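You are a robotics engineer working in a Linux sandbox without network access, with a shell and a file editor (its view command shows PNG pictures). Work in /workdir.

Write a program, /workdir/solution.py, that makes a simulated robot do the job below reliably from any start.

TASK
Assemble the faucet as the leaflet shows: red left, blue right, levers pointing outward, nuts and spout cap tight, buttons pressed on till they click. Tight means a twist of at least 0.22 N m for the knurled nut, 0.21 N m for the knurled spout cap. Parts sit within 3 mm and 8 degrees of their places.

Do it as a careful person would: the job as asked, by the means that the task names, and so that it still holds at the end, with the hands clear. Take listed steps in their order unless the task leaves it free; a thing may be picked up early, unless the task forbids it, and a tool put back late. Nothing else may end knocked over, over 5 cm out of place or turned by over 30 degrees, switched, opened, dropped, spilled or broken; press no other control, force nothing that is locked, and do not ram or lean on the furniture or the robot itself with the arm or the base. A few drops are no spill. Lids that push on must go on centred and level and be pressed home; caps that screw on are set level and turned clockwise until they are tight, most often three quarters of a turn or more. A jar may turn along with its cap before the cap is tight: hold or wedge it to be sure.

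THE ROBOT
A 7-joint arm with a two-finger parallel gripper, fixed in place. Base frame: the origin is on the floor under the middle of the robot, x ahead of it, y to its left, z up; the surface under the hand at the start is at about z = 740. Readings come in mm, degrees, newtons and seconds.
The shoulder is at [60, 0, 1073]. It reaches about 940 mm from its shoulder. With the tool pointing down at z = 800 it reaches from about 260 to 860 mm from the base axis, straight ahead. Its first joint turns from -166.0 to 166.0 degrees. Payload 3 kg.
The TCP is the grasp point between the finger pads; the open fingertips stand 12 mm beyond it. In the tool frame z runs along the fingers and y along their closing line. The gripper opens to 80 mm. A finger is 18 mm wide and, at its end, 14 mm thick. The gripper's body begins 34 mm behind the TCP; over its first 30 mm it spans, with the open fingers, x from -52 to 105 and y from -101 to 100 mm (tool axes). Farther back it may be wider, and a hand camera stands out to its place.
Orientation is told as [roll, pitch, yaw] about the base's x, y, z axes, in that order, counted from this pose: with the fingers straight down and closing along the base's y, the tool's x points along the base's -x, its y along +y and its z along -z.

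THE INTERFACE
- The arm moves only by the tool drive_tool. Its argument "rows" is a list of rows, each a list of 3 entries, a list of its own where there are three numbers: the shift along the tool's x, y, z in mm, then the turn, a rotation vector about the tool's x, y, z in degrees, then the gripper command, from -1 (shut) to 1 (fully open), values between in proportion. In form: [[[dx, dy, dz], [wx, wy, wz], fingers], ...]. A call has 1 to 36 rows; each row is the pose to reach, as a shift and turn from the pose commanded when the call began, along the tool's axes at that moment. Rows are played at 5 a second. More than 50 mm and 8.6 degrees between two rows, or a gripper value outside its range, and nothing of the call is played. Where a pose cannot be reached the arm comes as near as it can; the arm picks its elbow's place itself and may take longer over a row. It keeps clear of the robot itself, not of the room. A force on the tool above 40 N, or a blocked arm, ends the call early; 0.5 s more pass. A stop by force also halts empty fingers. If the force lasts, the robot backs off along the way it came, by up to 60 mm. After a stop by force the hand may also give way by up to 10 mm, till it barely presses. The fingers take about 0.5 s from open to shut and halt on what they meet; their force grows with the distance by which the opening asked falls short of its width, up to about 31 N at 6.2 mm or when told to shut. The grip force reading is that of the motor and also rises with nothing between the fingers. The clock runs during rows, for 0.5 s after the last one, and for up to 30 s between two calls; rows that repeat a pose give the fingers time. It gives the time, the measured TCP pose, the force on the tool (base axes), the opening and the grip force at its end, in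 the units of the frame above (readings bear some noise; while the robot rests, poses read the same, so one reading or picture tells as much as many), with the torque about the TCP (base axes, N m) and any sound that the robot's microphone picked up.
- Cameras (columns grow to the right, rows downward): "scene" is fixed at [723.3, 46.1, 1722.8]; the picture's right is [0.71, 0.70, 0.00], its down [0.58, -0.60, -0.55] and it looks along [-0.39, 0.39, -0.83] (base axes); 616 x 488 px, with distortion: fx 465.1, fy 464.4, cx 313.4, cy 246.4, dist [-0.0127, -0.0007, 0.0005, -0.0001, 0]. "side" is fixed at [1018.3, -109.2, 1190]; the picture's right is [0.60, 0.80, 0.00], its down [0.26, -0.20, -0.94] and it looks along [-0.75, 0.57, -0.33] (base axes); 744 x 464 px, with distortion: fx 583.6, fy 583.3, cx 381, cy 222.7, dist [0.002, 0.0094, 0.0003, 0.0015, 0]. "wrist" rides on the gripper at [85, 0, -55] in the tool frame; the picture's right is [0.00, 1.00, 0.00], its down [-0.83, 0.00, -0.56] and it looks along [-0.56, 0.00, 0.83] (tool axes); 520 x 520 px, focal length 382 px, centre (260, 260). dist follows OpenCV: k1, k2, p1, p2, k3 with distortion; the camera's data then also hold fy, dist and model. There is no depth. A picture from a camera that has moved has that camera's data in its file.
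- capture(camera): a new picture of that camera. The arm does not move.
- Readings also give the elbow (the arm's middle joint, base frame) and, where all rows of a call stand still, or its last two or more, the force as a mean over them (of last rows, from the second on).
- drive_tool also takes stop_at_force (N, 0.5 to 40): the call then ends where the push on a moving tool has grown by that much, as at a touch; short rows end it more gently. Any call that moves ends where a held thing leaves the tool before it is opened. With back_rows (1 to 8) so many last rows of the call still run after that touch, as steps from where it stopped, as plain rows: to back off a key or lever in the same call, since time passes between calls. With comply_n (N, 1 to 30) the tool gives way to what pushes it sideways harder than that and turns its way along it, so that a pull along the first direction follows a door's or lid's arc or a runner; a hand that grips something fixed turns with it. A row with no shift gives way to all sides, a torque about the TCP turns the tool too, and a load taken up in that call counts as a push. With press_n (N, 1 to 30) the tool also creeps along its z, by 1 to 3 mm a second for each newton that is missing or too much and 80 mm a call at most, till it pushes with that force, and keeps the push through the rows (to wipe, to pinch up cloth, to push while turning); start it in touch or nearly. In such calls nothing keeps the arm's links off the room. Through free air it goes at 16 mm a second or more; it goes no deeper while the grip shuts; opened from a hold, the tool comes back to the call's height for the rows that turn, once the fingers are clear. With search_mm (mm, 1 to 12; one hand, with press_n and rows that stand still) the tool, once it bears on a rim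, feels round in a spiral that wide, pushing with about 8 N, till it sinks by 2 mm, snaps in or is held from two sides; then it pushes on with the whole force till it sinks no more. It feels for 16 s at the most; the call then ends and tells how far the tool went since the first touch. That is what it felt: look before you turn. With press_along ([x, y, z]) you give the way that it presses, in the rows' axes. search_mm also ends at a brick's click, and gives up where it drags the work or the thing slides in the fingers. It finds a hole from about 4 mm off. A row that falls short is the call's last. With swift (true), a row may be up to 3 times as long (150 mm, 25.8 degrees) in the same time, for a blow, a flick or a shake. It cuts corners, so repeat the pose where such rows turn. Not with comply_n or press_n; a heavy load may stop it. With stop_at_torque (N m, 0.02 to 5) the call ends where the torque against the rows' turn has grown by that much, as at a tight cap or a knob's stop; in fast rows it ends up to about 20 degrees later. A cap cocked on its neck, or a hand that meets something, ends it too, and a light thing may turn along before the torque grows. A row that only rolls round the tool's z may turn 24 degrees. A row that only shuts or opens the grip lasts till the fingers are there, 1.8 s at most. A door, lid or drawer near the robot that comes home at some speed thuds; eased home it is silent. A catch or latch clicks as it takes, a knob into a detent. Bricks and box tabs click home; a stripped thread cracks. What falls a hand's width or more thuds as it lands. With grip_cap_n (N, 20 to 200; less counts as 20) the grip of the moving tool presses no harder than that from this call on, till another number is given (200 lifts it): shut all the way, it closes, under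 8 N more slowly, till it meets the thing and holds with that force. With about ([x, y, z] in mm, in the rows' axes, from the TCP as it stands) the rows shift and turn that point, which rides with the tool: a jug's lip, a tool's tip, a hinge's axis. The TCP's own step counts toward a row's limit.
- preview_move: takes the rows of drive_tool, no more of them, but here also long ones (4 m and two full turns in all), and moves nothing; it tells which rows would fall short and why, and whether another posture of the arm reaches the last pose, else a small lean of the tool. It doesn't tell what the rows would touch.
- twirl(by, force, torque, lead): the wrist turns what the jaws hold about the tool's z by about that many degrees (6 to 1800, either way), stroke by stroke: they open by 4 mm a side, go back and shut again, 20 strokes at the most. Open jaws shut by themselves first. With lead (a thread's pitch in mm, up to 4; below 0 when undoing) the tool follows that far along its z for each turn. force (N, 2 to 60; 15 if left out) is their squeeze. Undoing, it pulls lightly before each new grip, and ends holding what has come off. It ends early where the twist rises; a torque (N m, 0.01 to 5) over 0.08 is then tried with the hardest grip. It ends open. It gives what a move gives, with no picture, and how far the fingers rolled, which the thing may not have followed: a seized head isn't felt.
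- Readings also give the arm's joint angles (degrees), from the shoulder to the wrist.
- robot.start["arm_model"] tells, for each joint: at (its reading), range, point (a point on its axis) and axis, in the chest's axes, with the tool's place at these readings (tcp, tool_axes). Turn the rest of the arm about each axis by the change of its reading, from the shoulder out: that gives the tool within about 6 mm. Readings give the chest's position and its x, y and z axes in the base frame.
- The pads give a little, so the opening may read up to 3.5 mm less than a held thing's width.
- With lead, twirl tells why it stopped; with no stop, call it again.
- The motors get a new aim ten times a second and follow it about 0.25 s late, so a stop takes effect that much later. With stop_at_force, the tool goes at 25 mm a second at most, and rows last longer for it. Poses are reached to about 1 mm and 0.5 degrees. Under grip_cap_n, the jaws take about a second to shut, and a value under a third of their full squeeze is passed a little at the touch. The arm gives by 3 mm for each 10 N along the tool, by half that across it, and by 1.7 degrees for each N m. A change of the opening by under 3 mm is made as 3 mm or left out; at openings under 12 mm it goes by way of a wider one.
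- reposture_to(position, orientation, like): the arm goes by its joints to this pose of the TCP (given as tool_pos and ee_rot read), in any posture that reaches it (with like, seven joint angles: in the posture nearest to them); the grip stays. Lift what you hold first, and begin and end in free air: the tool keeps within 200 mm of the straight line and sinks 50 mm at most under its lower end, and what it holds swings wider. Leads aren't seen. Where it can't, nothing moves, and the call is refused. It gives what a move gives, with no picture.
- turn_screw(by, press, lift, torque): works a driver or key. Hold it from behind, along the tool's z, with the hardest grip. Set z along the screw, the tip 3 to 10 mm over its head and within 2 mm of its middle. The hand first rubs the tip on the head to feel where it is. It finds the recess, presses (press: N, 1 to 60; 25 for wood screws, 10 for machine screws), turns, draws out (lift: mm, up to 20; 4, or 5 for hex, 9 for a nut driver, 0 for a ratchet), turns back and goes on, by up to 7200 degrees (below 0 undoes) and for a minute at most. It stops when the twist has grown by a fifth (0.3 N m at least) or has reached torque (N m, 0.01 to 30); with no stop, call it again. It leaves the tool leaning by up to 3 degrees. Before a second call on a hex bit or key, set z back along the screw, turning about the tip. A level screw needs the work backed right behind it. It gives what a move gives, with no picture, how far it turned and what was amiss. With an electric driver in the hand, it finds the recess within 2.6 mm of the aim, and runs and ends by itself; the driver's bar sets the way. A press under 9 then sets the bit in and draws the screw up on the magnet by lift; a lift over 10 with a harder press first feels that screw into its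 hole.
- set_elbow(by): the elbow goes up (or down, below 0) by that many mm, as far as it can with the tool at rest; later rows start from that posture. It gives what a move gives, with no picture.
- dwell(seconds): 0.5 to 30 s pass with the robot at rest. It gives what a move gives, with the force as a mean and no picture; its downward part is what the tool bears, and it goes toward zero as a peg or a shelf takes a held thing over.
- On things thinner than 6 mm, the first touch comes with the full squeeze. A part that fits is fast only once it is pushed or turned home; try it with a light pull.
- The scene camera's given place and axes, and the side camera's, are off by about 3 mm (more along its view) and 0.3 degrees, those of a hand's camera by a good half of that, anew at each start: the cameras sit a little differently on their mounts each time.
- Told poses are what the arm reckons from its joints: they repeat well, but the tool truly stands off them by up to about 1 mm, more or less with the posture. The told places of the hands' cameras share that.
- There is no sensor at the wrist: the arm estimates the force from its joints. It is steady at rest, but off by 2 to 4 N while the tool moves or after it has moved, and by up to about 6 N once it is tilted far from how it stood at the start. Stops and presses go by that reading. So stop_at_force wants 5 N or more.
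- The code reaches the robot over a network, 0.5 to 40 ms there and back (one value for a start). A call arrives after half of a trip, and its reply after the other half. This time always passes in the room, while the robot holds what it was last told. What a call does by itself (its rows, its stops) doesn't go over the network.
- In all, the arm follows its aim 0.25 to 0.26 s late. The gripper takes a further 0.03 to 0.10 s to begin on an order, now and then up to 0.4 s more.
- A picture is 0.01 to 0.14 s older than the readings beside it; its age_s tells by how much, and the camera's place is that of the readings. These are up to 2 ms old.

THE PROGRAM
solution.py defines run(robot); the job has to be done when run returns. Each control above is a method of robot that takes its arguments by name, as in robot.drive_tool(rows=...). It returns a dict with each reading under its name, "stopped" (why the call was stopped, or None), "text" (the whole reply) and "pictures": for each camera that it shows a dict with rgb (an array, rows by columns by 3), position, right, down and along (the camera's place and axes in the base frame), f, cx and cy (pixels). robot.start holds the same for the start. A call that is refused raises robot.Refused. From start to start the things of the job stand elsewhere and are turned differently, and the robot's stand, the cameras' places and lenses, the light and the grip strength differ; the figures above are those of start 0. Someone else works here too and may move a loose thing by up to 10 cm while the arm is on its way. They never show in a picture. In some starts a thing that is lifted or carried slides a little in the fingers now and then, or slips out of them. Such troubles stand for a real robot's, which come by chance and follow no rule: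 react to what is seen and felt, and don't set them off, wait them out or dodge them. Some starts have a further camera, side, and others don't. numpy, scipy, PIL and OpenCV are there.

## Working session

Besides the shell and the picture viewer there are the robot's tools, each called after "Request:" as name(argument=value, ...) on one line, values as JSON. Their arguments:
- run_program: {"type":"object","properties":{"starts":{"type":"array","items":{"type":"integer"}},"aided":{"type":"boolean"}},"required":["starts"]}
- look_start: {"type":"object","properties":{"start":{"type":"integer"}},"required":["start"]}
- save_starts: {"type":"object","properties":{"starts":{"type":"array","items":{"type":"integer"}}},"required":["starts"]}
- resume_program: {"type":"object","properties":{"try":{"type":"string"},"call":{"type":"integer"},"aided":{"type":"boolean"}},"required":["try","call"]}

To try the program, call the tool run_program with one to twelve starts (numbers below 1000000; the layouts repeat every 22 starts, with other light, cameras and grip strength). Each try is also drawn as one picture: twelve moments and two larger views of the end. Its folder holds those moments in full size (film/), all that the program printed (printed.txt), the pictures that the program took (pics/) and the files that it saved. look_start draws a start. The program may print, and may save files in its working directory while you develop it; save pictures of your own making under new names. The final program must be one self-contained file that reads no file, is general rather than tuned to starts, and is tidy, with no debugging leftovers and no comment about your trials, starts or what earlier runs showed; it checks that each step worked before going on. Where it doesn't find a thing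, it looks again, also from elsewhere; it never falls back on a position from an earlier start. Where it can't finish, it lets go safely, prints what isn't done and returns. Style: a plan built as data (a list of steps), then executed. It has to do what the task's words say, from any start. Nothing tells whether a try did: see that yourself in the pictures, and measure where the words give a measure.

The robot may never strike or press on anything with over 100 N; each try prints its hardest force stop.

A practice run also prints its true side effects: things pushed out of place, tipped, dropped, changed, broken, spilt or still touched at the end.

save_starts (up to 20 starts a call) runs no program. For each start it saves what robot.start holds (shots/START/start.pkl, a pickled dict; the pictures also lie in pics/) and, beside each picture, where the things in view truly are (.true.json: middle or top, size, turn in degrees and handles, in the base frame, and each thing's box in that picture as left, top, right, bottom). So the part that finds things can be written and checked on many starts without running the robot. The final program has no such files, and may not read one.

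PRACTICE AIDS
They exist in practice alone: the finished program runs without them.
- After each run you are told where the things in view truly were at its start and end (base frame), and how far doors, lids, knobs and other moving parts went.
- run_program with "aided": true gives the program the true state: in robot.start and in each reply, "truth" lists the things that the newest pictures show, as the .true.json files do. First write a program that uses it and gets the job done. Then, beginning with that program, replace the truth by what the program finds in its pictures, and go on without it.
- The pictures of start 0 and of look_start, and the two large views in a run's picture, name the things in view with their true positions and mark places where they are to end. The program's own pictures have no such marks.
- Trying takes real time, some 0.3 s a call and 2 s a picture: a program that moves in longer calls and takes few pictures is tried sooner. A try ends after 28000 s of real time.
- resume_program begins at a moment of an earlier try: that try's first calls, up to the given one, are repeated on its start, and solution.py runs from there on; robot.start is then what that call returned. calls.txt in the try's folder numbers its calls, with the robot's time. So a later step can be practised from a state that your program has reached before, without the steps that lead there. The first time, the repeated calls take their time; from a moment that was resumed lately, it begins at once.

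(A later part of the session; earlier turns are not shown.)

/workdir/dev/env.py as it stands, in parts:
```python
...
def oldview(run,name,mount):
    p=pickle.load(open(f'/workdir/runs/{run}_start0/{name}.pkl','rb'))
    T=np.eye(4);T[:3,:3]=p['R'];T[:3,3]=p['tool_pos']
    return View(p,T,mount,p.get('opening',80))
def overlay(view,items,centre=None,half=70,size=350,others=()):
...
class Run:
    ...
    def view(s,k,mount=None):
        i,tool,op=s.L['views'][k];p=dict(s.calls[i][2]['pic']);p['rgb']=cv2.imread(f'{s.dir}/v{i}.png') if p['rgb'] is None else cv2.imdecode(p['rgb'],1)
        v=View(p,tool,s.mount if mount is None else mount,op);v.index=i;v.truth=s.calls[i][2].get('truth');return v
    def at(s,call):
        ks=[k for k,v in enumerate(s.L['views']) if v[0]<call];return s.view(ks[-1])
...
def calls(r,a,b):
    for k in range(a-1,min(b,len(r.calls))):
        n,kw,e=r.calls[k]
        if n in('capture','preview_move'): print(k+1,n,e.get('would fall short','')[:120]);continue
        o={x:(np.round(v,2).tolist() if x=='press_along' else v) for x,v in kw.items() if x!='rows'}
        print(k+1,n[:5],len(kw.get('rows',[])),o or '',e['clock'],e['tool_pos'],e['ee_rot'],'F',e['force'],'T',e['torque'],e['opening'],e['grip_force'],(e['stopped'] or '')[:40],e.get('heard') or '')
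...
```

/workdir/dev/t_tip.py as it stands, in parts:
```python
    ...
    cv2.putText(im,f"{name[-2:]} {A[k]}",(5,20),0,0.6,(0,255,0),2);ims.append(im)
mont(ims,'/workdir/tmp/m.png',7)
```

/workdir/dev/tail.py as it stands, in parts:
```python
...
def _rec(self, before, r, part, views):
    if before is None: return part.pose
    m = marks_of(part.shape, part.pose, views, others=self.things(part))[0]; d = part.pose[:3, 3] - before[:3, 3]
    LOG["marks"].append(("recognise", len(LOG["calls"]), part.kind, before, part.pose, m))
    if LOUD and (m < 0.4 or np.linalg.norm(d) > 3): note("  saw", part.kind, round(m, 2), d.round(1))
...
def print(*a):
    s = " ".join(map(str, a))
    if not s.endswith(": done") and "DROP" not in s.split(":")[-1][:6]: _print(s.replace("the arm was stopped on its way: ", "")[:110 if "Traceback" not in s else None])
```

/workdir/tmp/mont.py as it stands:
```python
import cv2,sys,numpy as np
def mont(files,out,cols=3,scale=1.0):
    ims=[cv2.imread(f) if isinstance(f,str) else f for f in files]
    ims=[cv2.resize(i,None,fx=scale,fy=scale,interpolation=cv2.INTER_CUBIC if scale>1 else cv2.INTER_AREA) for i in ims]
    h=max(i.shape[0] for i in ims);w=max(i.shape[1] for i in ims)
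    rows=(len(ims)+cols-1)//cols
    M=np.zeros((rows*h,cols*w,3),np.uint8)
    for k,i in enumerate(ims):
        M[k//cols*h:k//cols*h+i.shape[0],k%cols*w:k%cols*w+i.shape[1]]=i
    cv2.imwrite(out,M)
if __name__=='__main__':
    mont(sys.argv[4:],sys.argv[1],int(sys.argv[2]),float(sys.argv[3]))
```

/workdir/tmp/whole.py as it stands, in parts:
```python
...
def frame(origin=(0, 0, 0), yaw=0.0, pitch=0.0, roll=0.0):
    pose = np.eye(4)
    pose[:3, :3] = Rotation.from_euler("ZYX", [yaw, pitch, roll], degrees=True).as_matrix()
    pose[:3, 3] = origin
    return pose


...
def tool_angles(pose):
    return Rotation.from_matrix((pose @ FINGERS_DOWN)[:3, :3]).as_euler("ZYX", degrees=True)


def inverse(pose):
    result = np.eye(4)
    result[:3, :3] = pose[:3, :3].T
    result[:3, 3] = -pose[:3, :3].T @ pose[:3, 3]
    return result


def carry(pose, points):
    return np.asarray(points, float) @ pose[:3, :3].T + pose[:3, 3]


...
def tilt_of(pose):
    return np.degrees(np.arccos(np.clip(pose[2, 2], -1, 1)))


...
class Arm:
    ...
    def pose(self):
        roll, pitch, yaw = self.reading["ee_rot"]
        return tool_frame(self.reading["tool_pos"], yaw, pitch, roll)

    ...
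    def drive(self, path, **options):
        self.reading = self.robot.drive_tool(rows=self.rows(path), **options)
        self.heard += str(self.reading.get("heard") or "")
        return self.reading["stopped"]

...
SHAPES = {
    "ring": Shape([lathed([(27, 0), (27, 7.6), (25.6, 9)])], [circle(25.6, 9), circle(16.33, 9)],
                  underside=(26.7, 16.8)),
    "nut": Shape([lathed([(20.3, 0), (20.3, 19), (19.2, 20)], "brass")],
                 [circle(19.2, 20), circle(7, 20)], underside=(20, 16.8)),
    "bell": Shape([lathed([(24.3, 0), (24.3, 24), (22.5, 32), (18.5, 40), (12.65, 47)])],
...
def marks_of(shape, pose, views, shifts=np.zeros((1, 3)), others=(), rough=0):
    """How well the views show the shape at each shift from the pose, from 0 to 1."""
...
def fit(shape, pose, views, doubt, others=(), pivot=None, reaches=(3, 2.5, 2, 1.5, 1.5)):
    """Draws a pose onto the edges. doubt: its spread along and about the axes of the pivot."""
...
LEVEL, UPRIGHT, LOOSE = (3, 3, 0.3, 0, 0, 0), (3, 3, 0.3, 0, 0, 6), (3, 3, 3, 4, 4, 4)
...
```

Request:
run_program(starts=[81,83,85,88,90,92], aided=true)

```text
start 81: the program ran to its end; ended at 577 s after 376 calls; force stops 0; side effects: faucet cold is still touched; picture: runs/029_start81/film.png
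truly, at the start (base frame, mm): base ring middle [177.0, 726.0, 744.0], turned 53.0 degrees; base ring middle [291.0, 275.0, 744.0], turned -58.0 degrees; base ring middle [161.0, 461.0, 744.0], turned 122.0 degrees; red cartridge middle [501.0, 218.0, 780.0], turned -109.0 degrees; bell cover middle [378.0, 540.0, 763.0], turned -110.0 degrees; lever handle middle [216.0, 324.0, 749.0], turned 71.0 degrees; blue cartridge middle [676.0, 321.0, 780.0], turned 80.0 degrees; bell cover middle [550.0, 402.0, 763.0], turned -169.0 degrees; lever handle middle [304.0, 491.0, 749.0], turned 149.0 degrees; spout middle [608.0, 60.0, 766.0], turned 131.0 degrees; lift rod middle [665.0, 139.0, 790.0], turned -45.0 degrees; knurled nut middle [324.0, 371.0, 750.0], turned -79.0 degrees; red button middle [433.0, 193.0, 746.0], turned -78.0 degrees; knurled nut middle [237.0, 613.0, 750.0], turned -122.0 degrees; blue button middle [609.0, -38.0, 746.0], turned 69.0 degrees; knurled spout cap middle [682.0, -25.0, 750.0], turned 154.0 degrees
truly, at the end (base frame, mm): base ring middle [557.0, 271.0, 816.0], turned 63.0 degrees; base ring middle [413.0, 415.0, 816.0], turned -154.0 degrees; base ring middle [485.0, 343.0, 816.0], turned 21.0 degrees; red cartridge middle [412.0, 416.0, 854.0], turned -45.0 degrees; bell cover middle [378.0, 540.0, 763.0], turned -110.0 degrees; lever handle middle [216.0, 324.0, 749.0], turned 71.0 degrees; blue cartridge middle [656.0, 333.0, 800.0], turned 135.0 degrees; bell cover middle [550.0, 402.0, 763.0], turned -169.0 degrees; lever handle middle [304.0, 491.0, 749.0], turned 149.0 degrees; spout middle [608.0, 60.0, 766.0], turned 131.0 degrees; lift rod middle [665.0, 139.0, 790.0], turned -45.0 degrees; knurled nut middle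 [324.0, 371.0, 750.0], turned -79.0 degrees; red button middle [433.0, 193.0, 746.0], turned -78.0 degrees; knurled nut middle [237.0, 613.0, 750.0], turned -122.0 degrees; blue button middle [609.0, -38.0, 746.0], turned 69.0 degrees; knurled spout cap middle [682.0, -25.0, 750.0], turned 154.0 degrees
 [132]  thud
[132] DROPPED ring -208 -98 46
[155] found -226 -107 -67 t0 
[202] DROPPED ring 59 4 94
[239] found 44 8 10 t11 
 [320]  thud
[320] DROPPED blue cartridge 121 47 104
[356] found 128 114 -62 t90 
Traceback (most recent call last):
  File "solution.py", line 2055, in run
    try: body(_Proxy(robot))
         ~~~~^^^^^^^^^^^^^^^
  File "solution.py", line 2151, in body
    try: j.carry_out(step)
         ~~~~~~~~~~~^^^^^^
  File "solution.py", line 1781, in carry_out
    self.take(part, Aim(0, [self.seat(step, step.rest)], step.drop))
    ~~~~~~~~~^^^^^^^^^^^^^^^^^^^^^^^^^^^^^^^^^^^^^^^^^^^^^^^^^^^^^^^
  File "solution.py", line 1839, in take
    self.put_down(self.grip.aim)
    ~~~~~~~~~~~~~^^^^^^^^^^^^^^^
  File "solution.py", line 2065, in g
    before = tell(self, None, None, *a)
  File "solution.py", line 2118, in _put
    if before is None: note("put", "ROUGH" * (self.grip.play != 4), f"t{tilt_of(aim.goals[0]):.0f}"); return 1
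                                   ~~~~~~~~^~~~~~~~~~~~~~~~~~~~~~~
TypeError: can't multiply sequence by non-int of type 'numpy.bool'

real 703 cpu 172 calls 376 pics 68 MB 271

start 83: the program ran to its end; ended at 433 s after 288 calls; force stops 0; side effects: faucet hot is still touched; picture: runs/029_start83/film.png
truly, at the start (base frame, mm): base ring middle [365.0, 45.0, 744.0], turned 79.0 degrees; base ring middle [570.0, 79.0, 744.0], turned 138.0 degrees; base ring middle [366.0, 151.0, 744.0], turned -118.0 degrees; red cartridge middle [699.0, -223.0, 780.0], turned -153.0 degrees; bell cover middle [460.0, 165.0, 763.0], turned 85.0 degrees; lever handle middle [519.0, -109.0, 749.0], turned -99.0 degrees; blue cartridge middle [765.0, -419.0, 780.0], turned 76.0 degrees; bell cover middle [725.0, 42.0, 763.0], turned 15.0 degrees; lever handle middle [736.0, 172.0, 749.0], turned -20.0 degrees; spout middle [581.0, -535.0, 777.0], turned -88.0 degrees; lift rod middle [566.0, -437.0, 790.0], turned -88.0 degrees; knurled nut middle [356.0, -27.0, 750.0], turned -92.0 degrees; red button middle [346.0, -341.0, 746.0], turned 31.0 degrees; knurled nut middle [594.0, 236.0, 750.0], turned 6.0 degrees; blue button middle [439.0, -401.0, 746.0], turned 78.0 degrees; knurled spout cap middle [428.0, -583.0, 750.0], turned 63.0 degrees
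truly, at the end (base frame, mm): base ring middle [585.0, -150.0, 816.0], turned -52.0 degrees; base ring middle [585.0, -49.0, 816.0], turned 60.0 degrees; base ring middle [586.0, -252.0, 816.0], turned -178.0 degrees; red cartridge middle [771.0, -85.0, 800.0], turned -164.0 degrees; bell cover middle [460.0, 165.0, 763.0], turned 85.0 degrees; lever handle middle [519.0, -109.0, 749.0], turned -99.0 degrees; blue cartridge middle [765.0, -419.0, 780.0], turned 76.0 degrees; bell cover middle [725.0, 42.0, 763.0], turned 15.0 degrees; lever handle middle [736.0, 172.0, 749.0], turned -20.0 degrees; spout middle [581.0, -535.0, 777.0], turned -88.0 degrees; lift rod middle [566.0, -437.0, 790.0], turned -88.0 degrees; knurled nut middle [356.0, -27.0, 750.0], turned -92.0 degrees; red button middle [346.0, -341.0, 746.0], turned 31.0 degrees; knurled nut middle [594.0, 236.0, 750.0], turned 6.0 degrees; blue button middle [439.0, -401.0, 746.0], turned 78.0 degrees; knurled spout cap middle [428.0, -583.0, 750.0], turned 63.0 degrees
[103] DROPPED ring -113 -2 58
[139] found -113 -2 22 t43 
[246] DROPPED red cartridge -23 52 97
[269] found -65 186 -61 t93 
Traceback (most recent call last):
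  File "solution.py", line 2055, in run
    try: body(_Proxy(robot))
         ~~~~^^^^^^^^^^^^^^^
  File "solution.py", line 2151, in body
    try: j.carry_out(step)
         ~~~~~~~~~~~^^^^^^
  File "solution.py", line 1781, in carry_out
    self.take(part, Aim(0, [self.seat(step, step.rest)], step.drop))
    ~~~~~~~~~^^^^^^^^^^^^^^^^^^^^^^^^^^^^^^^^^^^^^^^^^^^^^^^^^^^^^^^
  File "solution.py", line 1839, in take
    self.put_down(self.grip.aim)
    ~~~~~~~~~~~~~^^^^^^^^^^^^^^^
  File "solution.py", line 2065, in g
    before = tell(self, None, None, *a)
  File "solution.py", line 2118, in _put
    if before is None: note("put", "ROUGH" * (self.grip.play != 4), f"t{tilt_of(aim.goals[0]):.0f}"); return 1
                                   ~~~~~~~~^~~~~~~~~~~~~~~~~~~~~~~
TypeError: can't multiply sequence by non-int of type 'numpy.bool'

real 601 cpu 143 calls 288 pics 54 MB 273

start 85: the program ran to its end; ended at 4192 s after 2078 calls; force stops 6, the hardest at 46 N; side effects: none; picture: runs/029_start85/film.png
truly, at the start (base frame, mm): base ring middle [395.0, 242.0, 744.0], turned -5.0 degrees; base ring middle [282.0, 810.0, 744.0], turned 116.0 degrees; base ring middle [282.0, 634.0, 744.0], turned -104.0 degrees; red cartridge middle [747.0, 336.0, 780.0], turned 74.0 degrees; bell cover middle [511.0, 231.0, 763.0], turned -60.0 degrees; lever handle middle [491.0, 564.0, 749.0], turned 126.0 degrees; blue cartridge middle [540.0, 119.0, 780.0], turned -41.0 degrees; bell cover middle [391.0, 663.0, 763.0], turned 130.0 degrees; lever handle middle [105.0, 527.0, 749.0], turned 111.0 degrees; spout middle [766.0, 55.0, 777.0], turned -47.0 degrees; lift rod middle [691.0, 120.0, 790.0], turned -47.0 degrees; knurled nut middle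 [292.0, 426.0, 750.0], turned 37.0 degrees; red button middle [487.0, 109.0, 746.0], turned 79.0 degrees; knurled nut middle [151.0, 444.0, 750.0], turned 8.0 degrees; blue button middle [598.0, -23.0, 746.0], turned 125.0 degrees; knurled spout cap middle [631.0, 38.0, 750.0], turned -98.0 degrees
truly, at the end (base frame, mm): base ring middle [448.0, 451.0, 816.0], turned -122.0 degrees; base ring middle [593.0, 306.0, 816.0], turned 171.0 degrees; base ring middle [520.0, 378.0, 816.0], turned -120.0 degrees; red cartridge middle [678.0, 451.0, 750.0], turned 25.0 degrees; bell cover middle [590.0, 305.0, 844.0], turned -29.0 degrees; lever handle middle [435.0, 471.0, 877.0], turned 128.0 degrees; blue cartridge middle [590.0, 306.0, 854.0], turned -46.0 degrees; bell cover middle [448.0, 451.0, 844.0], turned 25.0 degrees; lever handle middle [605.0, 290.0, 877.0], turned -46.0 degrees; spout middle [766.0, 55.0, 777.0], turned -47.0 degrees; lift rod middle [691.0, 120.0, 790.0], turned -47.0 degrees; knurled nut middle [448.0, 451.0, 838.0], turned 4.0 degrees; red button middle [449.0, 451.0, 892.0], turned 1.0 degrees; knurled nut middle [353.0, 429.0, 761.0], turned -33.0 degrees; blue button middle [598.0, -23.0, 746.0], turned 125.0 degrees; knurled spout cap middle [631.0, 38.0, 750.0], turned -98.0 degrees
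 found -240 -66 -62 t178 
[739] put  t80
 [742]  the held thing left the tool; t thud
left nut: stopped in row 4: the held thing left the tool; the commanded pose is now the measured one
[765] found -247 -45 -62 t178 
[783] put  t80
 [792]  the force on the tool passed it 
[816] found -237 -82 -62 t178 
[835] put  t80
[868] found -271 -67 -51 t90 
[989] DROPPED nut 101 0 120
[1025] found 54 -22 10 t177 
[1044] put  t106
[1076] found -200 -149 -63 t177 
[1095] put  t80
[1128] found -189 -146 -62 t178 
[1147] put  t80
[1180] found -194 -149 -63 t177 
[1199] put  t80
[1232] found -192 -150 -64 t174 TRUE 2mm t180
[1251] put  t80
right nut: there is no way to take the nut
[1285] found -191 -150 -62 t177 
[1305] put  t80
[1338] found -194 -150 -63 t174 TRUE 1mm t180
[1358] put  t80
 [1367]  the force on the tool passed it 
[1391] found -193 -148 -63 t175 
[1412] put  t80
 [1414]  the held thing left the tool; t thud
right nut: stopped in row 22: the held thing left the tool; the commanded pose is now the measured one
[1437] found -161 -149 -63 t176 
[1456] put  t80
 [1463]  the force on the tool passed it 
 [1465]  the force on the tool passed it 
[1489] found -188 -153 -62 t178 
[1507] put  t80
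[1540] found -189 -151 -63 t176 
[1560] put  t80
[1593] found -189 -149 -63 t174 
[1612] put  t80
 [1614]  the held thing left the tool; t thud
right nut: stopped in row 17: the held thing left the tool; the commanded pose is now the measured one
[1637] found -161 -62 -62 t0 
 [1654]  the held thing left the tool; t 
right nut: stopped in row 9: the held thing left the tool; the commanded pose is now the measured one
[1656] FAILED right nut
[1707] DROPPED bell 102 0 125
 [1734]  the held thing left the tool; t 
left lever: stopped in row 4: the held thing left the tool; the commanded pose is now the measured one
[1757] found -171 92 -63 t0 TRUE 1mm t180
[1802] DROPPED lever -64 -68 97
[1826] found -111 -119 -63 t177 
[1845] put  t92
[1879] found -337 -115 -63 t177 
[1897] put  t92
 [1905]  the force on the tool passed it 
[1929] found -338 -114 -64 t0 TRUE 1mm t180
 [1955]  it sank and bears again, or is  
 [1979]  thud
[1979] DROPPED red button 56 -125 65
[2002] found 73 -138 -66 t0 
red button: the red button did not click
red button: the red button did not click
red button: the red button did not click
red button: the red button did not click
[2078] FAILED red button
[2078] END ['red cartridge', 'right nut', 'red button']
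real 6407 cpu 3052 calls 2078 pics 339 MB 476

start 88: the program ran to its end; ended at 3250 s after 1906 calls; force stops 0; side effects: faucet nut1 on the floor; picture: runs/029_start88/film.png
truly, at the start (base frame, mm): base ring middle [44.0, 546.0, 744.0], turned -155.0 degrees; base ring middle [-256.0, 505.0, 744.0], turned -137.0 degrees; base ring middle [-53.0, 342.0, 744.0], turned 155.0 degrees; red cartridge middle [282.0, 609.0, 780.0], turned 83.0 degrees; bell cover middle [205.0, 631.0, 763.0], turned 21.0 degrees; lever handle middle [-48.0, 782.0, 749.0], turned 156.0 degrees; blue cartridge middle [419.0, 392.0, 780.0], turned 164.0 degrees; bell cover middle [-61.0, 577.0, 763.0], turned -72.0 degrees; lever handle middle [-209.0, 621.0, 749.0], turned -16.0 degrees; spout middle [678.0, 468.0, 765.0], turned 168.0 degrees; lift rod middle [514.0, 519.0, 790.0], turned 19.0 degrees; knurled nut middle [82.0, 418.0, 750.0], turned -52.0 degrees; red button middle [342.0, 320.0, 746.0], turned -151.0 degrees; knurled nut middle [-23.0, 431.0, 750.0], turned -47.0 degrees; blue button middle [523.0, 401.0, 746.0], turned 30.0 degrees; knurled spout cap middle [579.0, 408.0, 750.0], turned 14.0 degrees
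truly, at the end (base frame, mm): base ring middle [148.0, 535.0, 816.0], turned -44.0 degrees; base ring middle [353.0, 535.0, 816.0], turned 55.0 degrees; base ring middle [250.0, 535.0, 816.0], turned 70.0 degrees; red cartridge middle [185.0, 512.0, 822.0], turned -36.0 degrees; bell cover middle [205.0, 631.0, 763.0], turned 21.0 degrees; lever handle middle [-48.0, 782.0, 749.0], turned 156.0 degrees; blue cartridge middle [353.0, 535.0, 854.0], turned 179.0 degrees; bell cover middle [-61.0, 577.0, 763.0], turned -72.0 degrees; lever handle middle [-209.0, 621.0, 749.0], turned -16.0 degrees; spout middle [678.0, 468.0, 765.0], turned 168.0 degrees; lift rod middle [514.0, 519.0, 790.0], turned 19.0 degrees; knurled nut middle [2615.0, 676.0, 21.0], turned -171.0 degrees; red button middle [342.0, 320.0, 746.0], turned -151.0 degrees; knurled nut middle [-23.0, 431.0, 750.0], turned -47.0 degrees; blue button middle [523.0, 401.0, 746.0], turned 30.0 degrees; knurled spout cap middle [579.0, 408.0, 750.0], turned 14.0 degrees
[102] DROPPED ring -159 6 52
[138] found -213 7 -68 t177 
[158] put  t80
[191] found -366 -32 -67 t178 
[210] put  t80
[248] found -399 -24 -45 t80 
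 [300]  thud
[300] DROPPED ring -202 -129 49
[323] found -225 -148 -67 t0 
[375] found -521 -30 -67 t0 
[421] DROPPED red cartridge -55 25 105
[530] found -72 -18 10 t90 
red cartridge: there is no way to take the red cartridge
red cartridge: there is no way to take the red cartridge
red cartridge: there is no way to take the red cartridge
red cartridge: there is no way to take the red cartridge
[566] FAILED red cartridge
[612] DROPPED nut -122 -35 91
 [613]  thud
left nut: the nut was not found
[852] found -98 -2 17 t163 TRUE 217mm t0
left nut: the nut is gone from under the hand
left nut: the nut was not found
left nut: the nut was not found
[1197] FAILED left nut
[1297] found -103 -8 23 t22 TRUE 213mm t0
[1341] found -104 -5 17 t13 TRUE 211mm t0
[1441] found -96 -5 22 t159 TRUE 220mm t0
right nut: the nut is not where it seemed to be
right nut: the nut is gone from under the hand
[1549] found -104 1 5 t164 TRUE 210mm t0
[1634] found -104 2 7 t153 TRUE 211mm t0
right nut: there is no way to take the nut
right nut: the nut was not found
[1893] found -104 3 8 t19 TRUE 212mm t0
right nut: the nut is gone from under the hand
[1906] FAILED right nut
[1906] END ['red cartridge', 'left nut', 'right nut']
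real 5375 cpu 2795 calls 1906 pics 435 MB 495

start 90: the program ran to its end; ended at 3237 s after 1753 calls; force stops 0; side effects: none; picture: runs/029_start90/film.png
truly, at the start (base frame, mm): base ring middle [471.0, 231.0, 744.0], turned 165.0 degrees; base ring middle [253.0, 687.0, 744.0], turned -154.0 degrees; base ring middle [150.0, 650.0, 744.0], turned -100.0 degrees; red cartridge middle [616.0, 436.0, 780.0], turned 48.0 degrees; bell cover middle [330.0, 376.0, 763.0], turned -153.0 degrees; lever handle middle [64.0, 577.0, 749.0], turned -135.0 degrees; blue cartridge middle [637.0, 72.0, 780.0], turned -138.0 degrees; bell cover middle [239.0, 391.0, 763.0], turned -138.0 degrees; lever handle middle [25.0, 720.0, 749.0], turned -141.0 degrees; spout middle [773.0, 90.0, 765.0], turned -129.0 degrees; lift rod middle [718.0, 254.0, 790.0], turned -54.0 degrees; knurled nut middle [307.0, 573.0, 750.0], turned 108.0 degrees; red button middle [489.0, 161.0, 746.0], turned -50.0 degrees; knurled nut middle [165.0, 479.0, 750.0], turned -80.0 degrees; blue button middle [601.0, 136.0, 746.0], turned -64.0 degrees; knurled spout cap middle [582.0, 34.0, 750.0], turned -41.0 degrees
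truly, at the end (base frame, mm): base ring middle [484.0, 413.0, 816.0], turned 90.0 degrees; base ring middle [412.0, 486.0, 816.0], turned 125.0 degrees; base ring middle [557.0, 341.0, 816.0], turned -46.0 degrees; red cartridge middle [412.0, 486.0, 854.0], turned 135.0 degrees; bell cover middle [413.0, 486.0, 844.0], turned 106.0 degrees; lever handle middle [397.0, 502.0, 877.0], turned 136.0 degrees; blue cartridge middle [557.0, 341.0, 854.0], turned 136.0 degrees; bell cover middle [557.0, 341.0, 844.0], turned 147.0 degrees; lever handle middle [572.0, 326.0, 877.0], turned -45.0 degrees; spout middle [458.0, 388.0, 853.0], turned -45.0 degrees; lift rod middle [509.0, 438.0, 835.0], turned -71.0 degrees; knurled nut middle [412.0, 486.0, 838.0], turned -168.0 degrees; red button middle [412.0, 486.0, 893.0], turned -60.0 degrees; knurled nut middle [556.0, 342.0, 838.0], turned -45.0 degrees; blue button middle [625.0, 284.0, 746.0], turned -76.0 degrees; knurled spout cap middle [484.0, 414.0, 877.0], turned -71.0 degrees
[102] DROPPED ring -103 0 58
[159] DROPPED ring -137 -32 51
[182] found -215 -43 -68 t178 
[202] put  t80
[235] found -373 -2 -67 t178 
right base ring: the fingers met something on their way to the ring
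[271] put  t80
[302] found -422 -42 -67 t0 
[347] DROPPED red cartridge -66 22 106
[442] found 1 37 9 t90 
[461] put  t89
[498] found -398 -33 -62 t89 
[521]   in hand red cartridge [-3.8 -0.   1.8] [0. 0. 0.]
 [550]  thud
[550] DROPPED blue cartridge 102 0 111
[586] found 231 -84 -62 t89 
[631]   seat blue cartridge [-1.   0.   5.1] [-0.3 -0.2  4.2]
blue cartridge: the blue cartridge has not gone down onto its seat
[677]   seat blue cartridge [-0.6  0.6  4. ] [-0.1  0.3 -0.3]
blue cartridge: the blue cartridge has not gone down onto its seat
[720]   seat blue cartridge [1.1 0.1 5.1] [-0.3  0.6 -3.4]
blue cartridge: the blue cartridge has not gone down onto its seat
[766]   seat blue cartridge [0.  1.1 4.9] [ 0.   0.  -0.3]
blue cartridge: the blue cartridge has not gone down onto its seat
[767] FAILED blue cartridge
 [785]  thud
[785] DROPPED nut -146 -4 113
[821] found -219 -4 -62 t178 
[841] put  t80
[874] found -190 -72 -62 t178 
[896] put  t92
[925] found -301 -21 -52 t91 
right nut: the nut did not come tight
right nut: the nut did not come tight
[1223]   wound 2371 [-0.1, 0.12, 0.51]
left bell cover: the bell is gone from under the hand
[1253] found -105 -215 -48 t0 
[1327] DROPPED lever -102 0 115
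[1356] DROPPED lever 103 0 115
 [1384]  thud
[1384] DROPPED red button 50 -94 66
[1407] found 97 -157 -66 t0 
 [1465]  thud
[1465] DROPPED blue button 147 -28 114
[1502] found 191 8 -66 t0 
blue button: there is no way to take the blue button
blue button: there is no way to take the blue button
blue button: there is no way to take the blue button
blue button: there is no way to take the blue button
[1523] FAILED blue button
 [1544]  thud
[1544] DROPPED spout 205 -27 115
[1567] found 181 -70 -48 t18 
[1585] put  t18
 [1650]  thud
[1650] DROPPED cap 77 -46 108
[1673] found 88 -158 -62 t0 
[1753] END ['blue cartridge', 'blue button']
real 4436 cpu 1359 calls 1753 pics 258 MB 615

start 92: the program ran to its end; ended at 3253 s after 1834 calls; force stops 0; side effects: faucet button cold on the floor; picture: runs/029_start92/film.png
truly, at the start (base frame, mm): base ring middle [372.0, 377.0, 744.0], turned 79.0 degrees; base ring middle [164.0, 495.0, 744.0], turned -176.0 degrees; base ring middle [104.0, 629.0, 744.0], turned -11.0 degrees; red cartridge middle [571.0, 83.0, 780.0], turned 39.0 degrees; bell cover middle [392.0, 718.0, 763.0], turned 127.0 degrees; lever handle middle [524.0, 512.0, 749.0], turned -127.0 degrees; blue cartridge middle [595.0, 264.0, 780.0], turned -78.0 degrees; bell cover middle [262.0, 364.0, 763.0], turned -152.0 degrees; lever handle middle [487.0, 590.0, 749.0], turned -55.0 degrees; spout middle [827.0, 184.0, 765.0], turned 9.0 degrees; lift rod middle [643.0, 184.0, 790.0], turned -41.0 degrees; knurled nut middle [275.0, 471.0, 750.0], turned -113.0 degrees; red button middle [466.0, 287.0, 746.0], turned 47.0 degrees; knurled nut middle [295.0, 585.0, 750.0], turned 180.0 degrees; blue button middle [479.0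, 122.0, 746.0], turned -154.0 degrees; knurled spout cap middle [550.0, 149.0, 750.0], turned 20.0 degrees
truly, at the end (base frame, mm): base ring middle [412.0, 486.0, 816.0], turned -146.0 degrees; base ring middle [484.0, 414.0, 816.0], turned -41.0 degrees; base ring middle [557.0, 341.0, 816.0], turned -60.0 degrees; red cartridge middle [412.0, 485.0, 854.0], turned -46.0 degrees; bell cover middle [557.0, 341.0, 844.0], turned -70.0 degrees; lever handle middle [396.0, 501.0, 877.0], turned 135.0 degrees; blue cartridge middle [557.0, 341.0, 854.0], turned -45.0 degrees; bell cover middle [412.0, 485.0, 844.0], turned 101.0 degrees; lever handle middle [573.0, 326.0, 877.0], turned -44.0 degrees; spout middle [458.0, 388.0, 853.0], turned -46.0 degrees; lift rod middle [604.0, 270.0, 769.0], turned 26.0 degrees; knurled nut middle [412.0, 486.0, 838.0], turned 101.0 degrees; red button middle [412.0, 485.0, 893.0], turned -1.0 degrees; knurled nut middle [556.0, 342.0, 838.0], turned 29.0 degrees; blue button middle [180.0, -375.0, 9.0], turned 63.0 degrees; knurled spout cap middle [484.0, 414.0, 877.0], turned -96.0 degrees
[133] DROPPED ring -104 -62 68
[156] found -112 -81 -67 t178 
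[177] put  t106
[207] found -321 -143 -66 t178 
[226] put  t80
[259] found -334 -117 -67 t0 
[306] DROPPED ring 102 0 96
 [334]  thud
[334] DROPPED red cartridge 108 -91 98
[357] found 201 -97 -62 t90 
[375] put  t90
 [414]  it sank and bears again, or is  
[438] DROPPED blue cartridge 145 -14 103
[474] found 148 -15 39 t0 
 [526]  thud
[526] DROPPED nut -124 -28 114
[564] found -128 -32 14 t14 
 [788]  thud
[788] DROPPED bell -117 -135 74
[807] found -95 -134 -48 t0 
[942] DROPPED red button -58 -40 107
[965] found 61 -117 -66 t0 
 [1022]  thud, thud
[1022] DROPPED blue button 117 -32 115
blue button: the blue button was not found
blue button: the blue button was not found
blue button: the blue button was not found
blue button: the blue button was not found
[1645] FAILED blue button
 [1674]  it sank and bears again, or is  
[1704] DROPPED cap 0 0 99
[1720]   seat cap [-0.   0.   5.3] [-0.6  0.8  0. ]
 [1757]  thud
[1757] DROPPED rod 136 -6 204
[1785] found 186 -17 -41 t39 TRUE 2mm t50
lift rod: the rod has moved
lift rod: there is no way to take the rod
lift rod: there is no way to take the rod
lift rod: there is no way to take the rod
[1834] FAILED lift rod
[1834] END ['blue button', 'lift rod']
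real 4109 cpu 1111 calls 1834 pics 323 MB 462
```

```bash
cd /workdir/dev; sed -i 's/"ROUGH" \* (self.grip.play != 4)/"ROUGH" * int(self.grip.play != 4)/' tail.py; head -22 ../runs/029_start85/printed.txt; cat > q.py <<'E'
from env import *
r=Run('029_start85')
ims=[]
for m in r.L['marks']:
    if m[0]=='grasp' and m[2]=='nut' and (770<m[1]<870 or 1040<m[1]<1260):
        v=r.at(m[1]);pose=v.tool@inverse(m[4]);tr=[o for o in v.truth if o['name']=='knurled nut' and np.linalg.norm(o['centre']-pose[:3,3])<50]
        print(m[1],'grasp at',m[4][:3,3].round(1),'tool',tool_angles(v.tool).round(),'believed',tilt_of(pose).round(),'true',[(o['tilt']) for o in tr])
        ims.append(overlay(v,[(SHAPES['nut'],pose)],pose[:3,3],150,300))
mont(ims[:8],'/workdir/tmp/m.png',4)
def tr(k):
    return [(o['tilt'],o['centre']) for o in r.calls[k][2].get('truth') or [] if o['name']=='knurled nut' and np.linalg.norm(np.subtract(o['centre'],r.calls[k][2]['tool_pos']))<150]
for k in list(range(1142,1160))+list(range(1362,1372)):
    n,kw,e=r.calls[k]
    if n=='drive_tool': print(k+1,len(kw['rows']),e['tool_pos'],e['ee_rot'],e['force'],e['opening'],tr(k),(e['stopped'] or '')[:50])
E
OMP_NUM_THREADS=1 python3 q.py
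```

```text
[104] DROPPED ring -68 -57 60
[127] found -60 -119 -67 t179 
 [146]  the held thing left the tool; t 
left base ring: stopped in row 1: the held thing left the tool; the commanded pose is now the measured one
[169] found -60 -117 -67 t178 
[188] put  t92
[221] found -249 -55 -45 t90 
[239] put  t25
[273] found -325 -96 -68 t0 
[351] DROPPED ring -13 27 96
[375] found -24 30 10 t12 
[427] DROPPED red cartridge -77 12 111
[515] found 60 163 -61 t91 
red cartridge: there is no way to take the red cartridge
red cartridge: there is no way to take the red cartridge
red cartridge: there is no way to take the red cartridge
red cartridge: there is no way to take the red cartridge
[551] FAILED red cartridge
 [597]  thud
[597] DROPPED nut -152 -69 71
[620] found -196 -110 -62 t176 
[639] put  t80
788 grasp at [3.7 0.  3.7] tool [135.  70.  -0.] believed 80.0 true [80]
840 grasp at [ 2.6 -0.3  3.3] tool [135.  70.  -0.] believed 79.0 true [80]
1048 grasp at [1.  0.1 4.1] tool [135.  64.   0.] believed 106.0 true [107]
1100 grasp at [ 3.8 -0.   3.3] tool [136.  70.   1.] believed 80.0 true [80]
1152 grasp at [4.5 0.  3.2] tool [135.  70.   0.] believed 80.0 true [83]
1204 grasp at [3.7 0.  3.2] tool [135.  70.   0.] believed 80.0 true [80]
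1256 grasp at [ 4.2 -0.   3.2] tool [134.  70.  -0.] believed 80.0 true [80]
1143 2 [286.0, 411.1, 778.4] [-0.6, -27.5, -130.0] [-0.2, -0.3, 1.2] 53.0 [(180, [283.0, 408.0, 750.0])] 
1144 8 [286.6, 411.0, 758.0] [-0.6, -27.4, -130.0] [-0.6, 1.2, 1.4] 53.0 [(180, [283.0, 408.0, 750.0])] 
1145 3 [286.6, 410.9, 757.8] [-0.5, -27.4, -130.0] [-0.6, 1.1, 1.1] 39.4 [(180, [283.0, 407.0, 750.0])] 
1146 4 [286.5, 410.6, 783.0] [-0.6, -27.4, -130.0] [-1.2, 1.4, 0.8] 39.4 [(180, [283.0, 407.0, 775.0])] 
1147 1 [286.8, 410.6, 808.0] [-0.5, -27.4, -130.0] [0.1, -0.5, 0.8] 39.4 [(180, [283.0, 407.0, 800.0])] 
1149 22 [265.8, 426.2, 870.9] [0.1, 27.2, 177.6] [1.6, 0.4, 1.1] 39.4 [(125, [270.0, 426.0, 862.0])] 
1150 19 [250.1, 436.6, 782.5] [0.0, 69.9, 134.7] [2.3, 2.4, 4.9] 39.4 [(83, [256.0, 430.0, 778.0])] 
1153 2 [251.1, 436.0, 774.1] [-0.4, 69.9, 134.4] [4.2, -0.1, 14.0] 39.4 [(83, [256.0, 430.0, 770.0])] 
1154 2 [251.4, 436.2, 773.7] [-0.3, 69.5, 134.8] [5.4, -2.5, 21.1] 39.4 [(83, [257.0, 430.0, 769.0])] 
1155 2 [251.3, 436.3, 774.1] [-0.3, 69.9, 134.7] [6.9, -4.4, 25.9] 39.4 [(83, [257.0, 430.0, 770.0])] 
1156 2 [251.4, 436.2, 773.8] [-0.3, 69.6, 134.8] [8.8, -8.2, 32.3] 39.4 [(83, [257.0, 430.0, 770.0])] 
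1157 2 [250.7, 436.5, 774.7] [-0.3, 70.7, 134.6] [10.6, -6.7, 26.8] 39.4 [(82, [256.0, 430.0, 771.0])] 
1158 3 [250.4, 436.5, 774.7] [-0.3, 70.5, 134.5] [2.9, 2.3, 6.1] 49.5 [(180, [277.0, 409.0, 750.0])] 
1159 3 [244.7, 439.1, 808.3] [1.1, 71.6, 135.9] [3.7, 2.3, 4.6] 49.5 [(180, [277.0, 409.0, 750.0])] 
1364 2 [251.5, 436.3, 773.4] [-0.3, 69.3, 134.8] [4.2, -2.0, 16.1] 39.4 [(81, [256.0, 431.0, 770.0])] 
1365 2 [251.4, 436.0, 773.1] [-0.3, 69.0, 134.5] [5.0, -2.8, 22.7] 39.4 [(81, [256.0, 431.0, 770.0])] 
1366 2 [251.3, 436.1, 773.3] [-0.2, 69.2, 134.6] [5.3, -4.7, 31.3] 39.4 [(81, [256.0, 431.0, 770.0])] 
1367 2 [251.1, 437.4, 773.7] [-0.5, 68.8, 134.6] [2.0, 1.7, 7.0] 39.4 [(81, [255.0, 432.0, 771.0])] stopped in row 2: the force on the tool passed its
1368 2 [251.6, 436.9, 773.3] [-0.2, 69.1, 134.8] [4.0, 2.2, 7.8] 39.4 [(81, [256.0, 431.0, 770.0])] stopped in row 1: the force on the tool changed by
1369 3 [251.6, 437.1, 773.5] [0.5, 69.2, 135.5] [4.2, 2.7, 7.5] 49.5 [(180, [278.0, 409.0, 750.0])] 
1370 3 [251.3, 436.5, 812.4] [0.8, 69.3, 135.8] [3.0, 2.3, 4.6] 49.5 [(180, [278.0, 409.0, 750.0])] 
1372 13 [256.8, 468.5, 981.4] [-0.3, 34.0, 89.1] [1.8, 0.5, 2.5] 49.5 [] 
```

View /workdir/tmp/m.png

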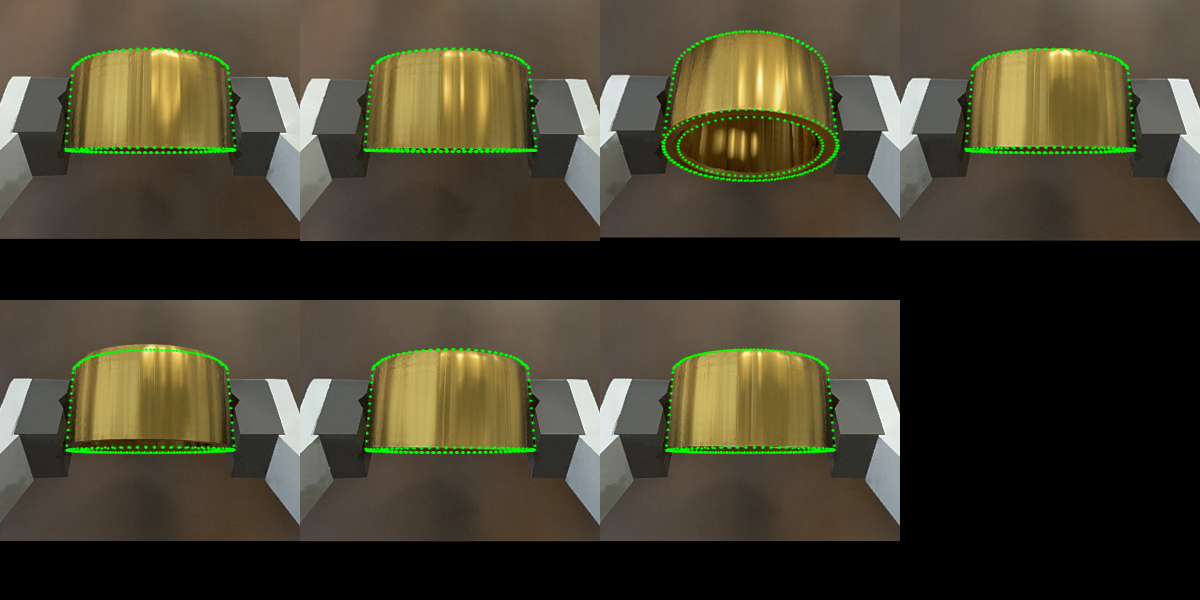

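```bash
cd /workdir/dev; cat > q.py <<'E'
from env import *
r=Run('029_start85')
def tr(k):
    return [(o['tilt'],o['centre']) for o in r.calls[k][2].get('truth') or [] if o['name']=='lever handle' and np.linalg.norm(np.subtract(o['centre'],r.calls[k][2]['tool_pos']))<150]
for k in list(range(1841,1858)):
    n,kw,e=r.calls[k]
    if n=='drive_tool': print(k+1,len(kw['rows']),e['tool_pos'],e['ee_rot'],e['force'],e['opening'],tr(k),(e['stopped'] or '')[:50])
ims=[]
sh=SHAPES['lever']
flip=frame((0,0,18),roll=180)
for c in (1757,1826,1879,1929):
    ms=[m for m in r.L['marks'] if m[0]=='recognise' and m[1]==c]
    print(c,[(round(tilt_of(m[4])),round(float(m[5]),2)) for m in ms])
    ks=[k for k,v in enumerate(r.L['views']) if v[0]<c][-2:];vs=[r.view(k) for k in ks]
    best=max(ms,key=lambda m:m[5])[4]
    out=[]
    for p in (best,best@flip):
        for _ in range(2): p=fit(sh,p,vs,LOOSE,reaches=(6,4,3,2,1.5,1.5))
        out.append((round(tilt_of(p)),[round(float(marks_of(sh,p,[v])[0]),2) for v in vs],round(float(carry(p,sh.corners)[:,2].min()),1)))
        if c in (1757,1929): ims+=[overlay(v,[(sh,p)],carry(p,sh.middle),90,300) for v in vs]
    print(out)
mont(ims,'/workdir/tmp/m.png',4)
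E
OMP_NUM_THREADS=1 python3 q.py
```

```text
1842 7 [379.4, 375.2, 763.9] [-5.2, 56.8, -103.5] [2.2, -2.4, 2.4] 38.9 [(180, [357.0, 372.0, 749.0])] 
1843 3 [379.3, 375.2, 763.8] [-5.1, 56.8, -103.4] [2.5, -2.2, 2.8] 26.2 [(180, [357.0, 372.0, 749.0])] 
1844 4 [378.7, 374.7, 789.0] [-5.1, 56.8, -103.5] [2.3, -2.1, 1.7] 26.2 [(180, [433.0, 469.0, 877.0]), (180, [357.0, 372.0, 774.0])] 
1845 1 [378.6, 374.5, 813.6] [-5.1, 56.7, -103.4] [2.6, -1.5, 1.8] 26.2 [(180, [433.0, 469.0, 877.0]), (180, [357.0, 372.0, 799.0])] 
1847 22 [335.7, 455.2, 921.2] [2.1, 5.3, 3.3] [-0.3, -0.3, 2.1] 26.2 [(180, [433.0, 469.0, 877.0]), (128, [352.0, 436.0, 915.0])] 
1848 22 [251.8, 501.1, 898.5] [17.8, -14.8, 134.5] [-0.4, -1.0, 1.1] 26.2 [(106, [251.0, 527.0, 893.0])] 
1849 13 [234.9, 515.6, 773.3] [27.9, -29.6, 164.8] [-1.1, 0.7, 2.3] 26.0 [(92, [219.0, 537.0, 771.0])] 
1852 2 [234.5, 515.9, 765.2] [27.8, -29.9, 164.5] [-2.7, -1.7, 7.4] 26.0 [(91, [219.0, 537.0, 763.0])] 
1853 2 [234.5, 515.9, 765.0] [27.7, -29.9, 164.6] [-3.4, -4.1, 13.3] 26.0 [(91, [219.0, 537.0, 763.0])] 
1854 2 [234.4, 516.0, 765.1] [27.9, -29.7, 164.3] [-5.5, -4.7, 16.8] 26.0 [(91, [219.0, 537.0, 763.0])] 
1855 2 [234.6, 516.1, 765.1] [28.2, -29.9, 164.4] [-5.4, -7.3, 21.9] 26.0 [(91, [219.0, 537.0, 763.0])] 
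1856 2 [234.5, 516.0, 765.2] [28.0, -29.9, 164.4] [-5.2, -3.0, 10.6] 26.0 [(91, [219.0, 537.0, 763.0])] 
1857 3 [235.4, 515.6, 766.9] [28.0, -29.8, 164.4] [-1.0, -3.9, 7.9] 33.9 [(180, [200.0, 535.0, 749.0])] 
1858 3 [236.7, 527.7, 801.2] [27.9, -29.4, 164.0] [-0.3, -0.2, 2.5] 35.0 [(180, [200.0, 535.0, 749.0])] 
1757 [(0, 0.78), (177, 0.78), (9, 0.66), (113, 0.5)]
[(177, [0.8, 0.76], 739.9), (2, [0.82, 0.79], 740.5)]
1826 [(0, 0.73), (177, 0.8)]
[(177, [0.79, 0.81], 739.1), (5, [0.77, 0.73], 739.6)]
1879 [(0, 0.69), (177, 0.77), (174, 0.66), (15, 0.59)]
[(177, [0.72, 0.79], 738.6), (2, [0.71, 0.64], 738.1)]
1929 [(0, 0.69), (175, 0.73)]
[(175, [0.68, 0.78], 737.8), (4, [0.65, 0.74], 738.7)]
```

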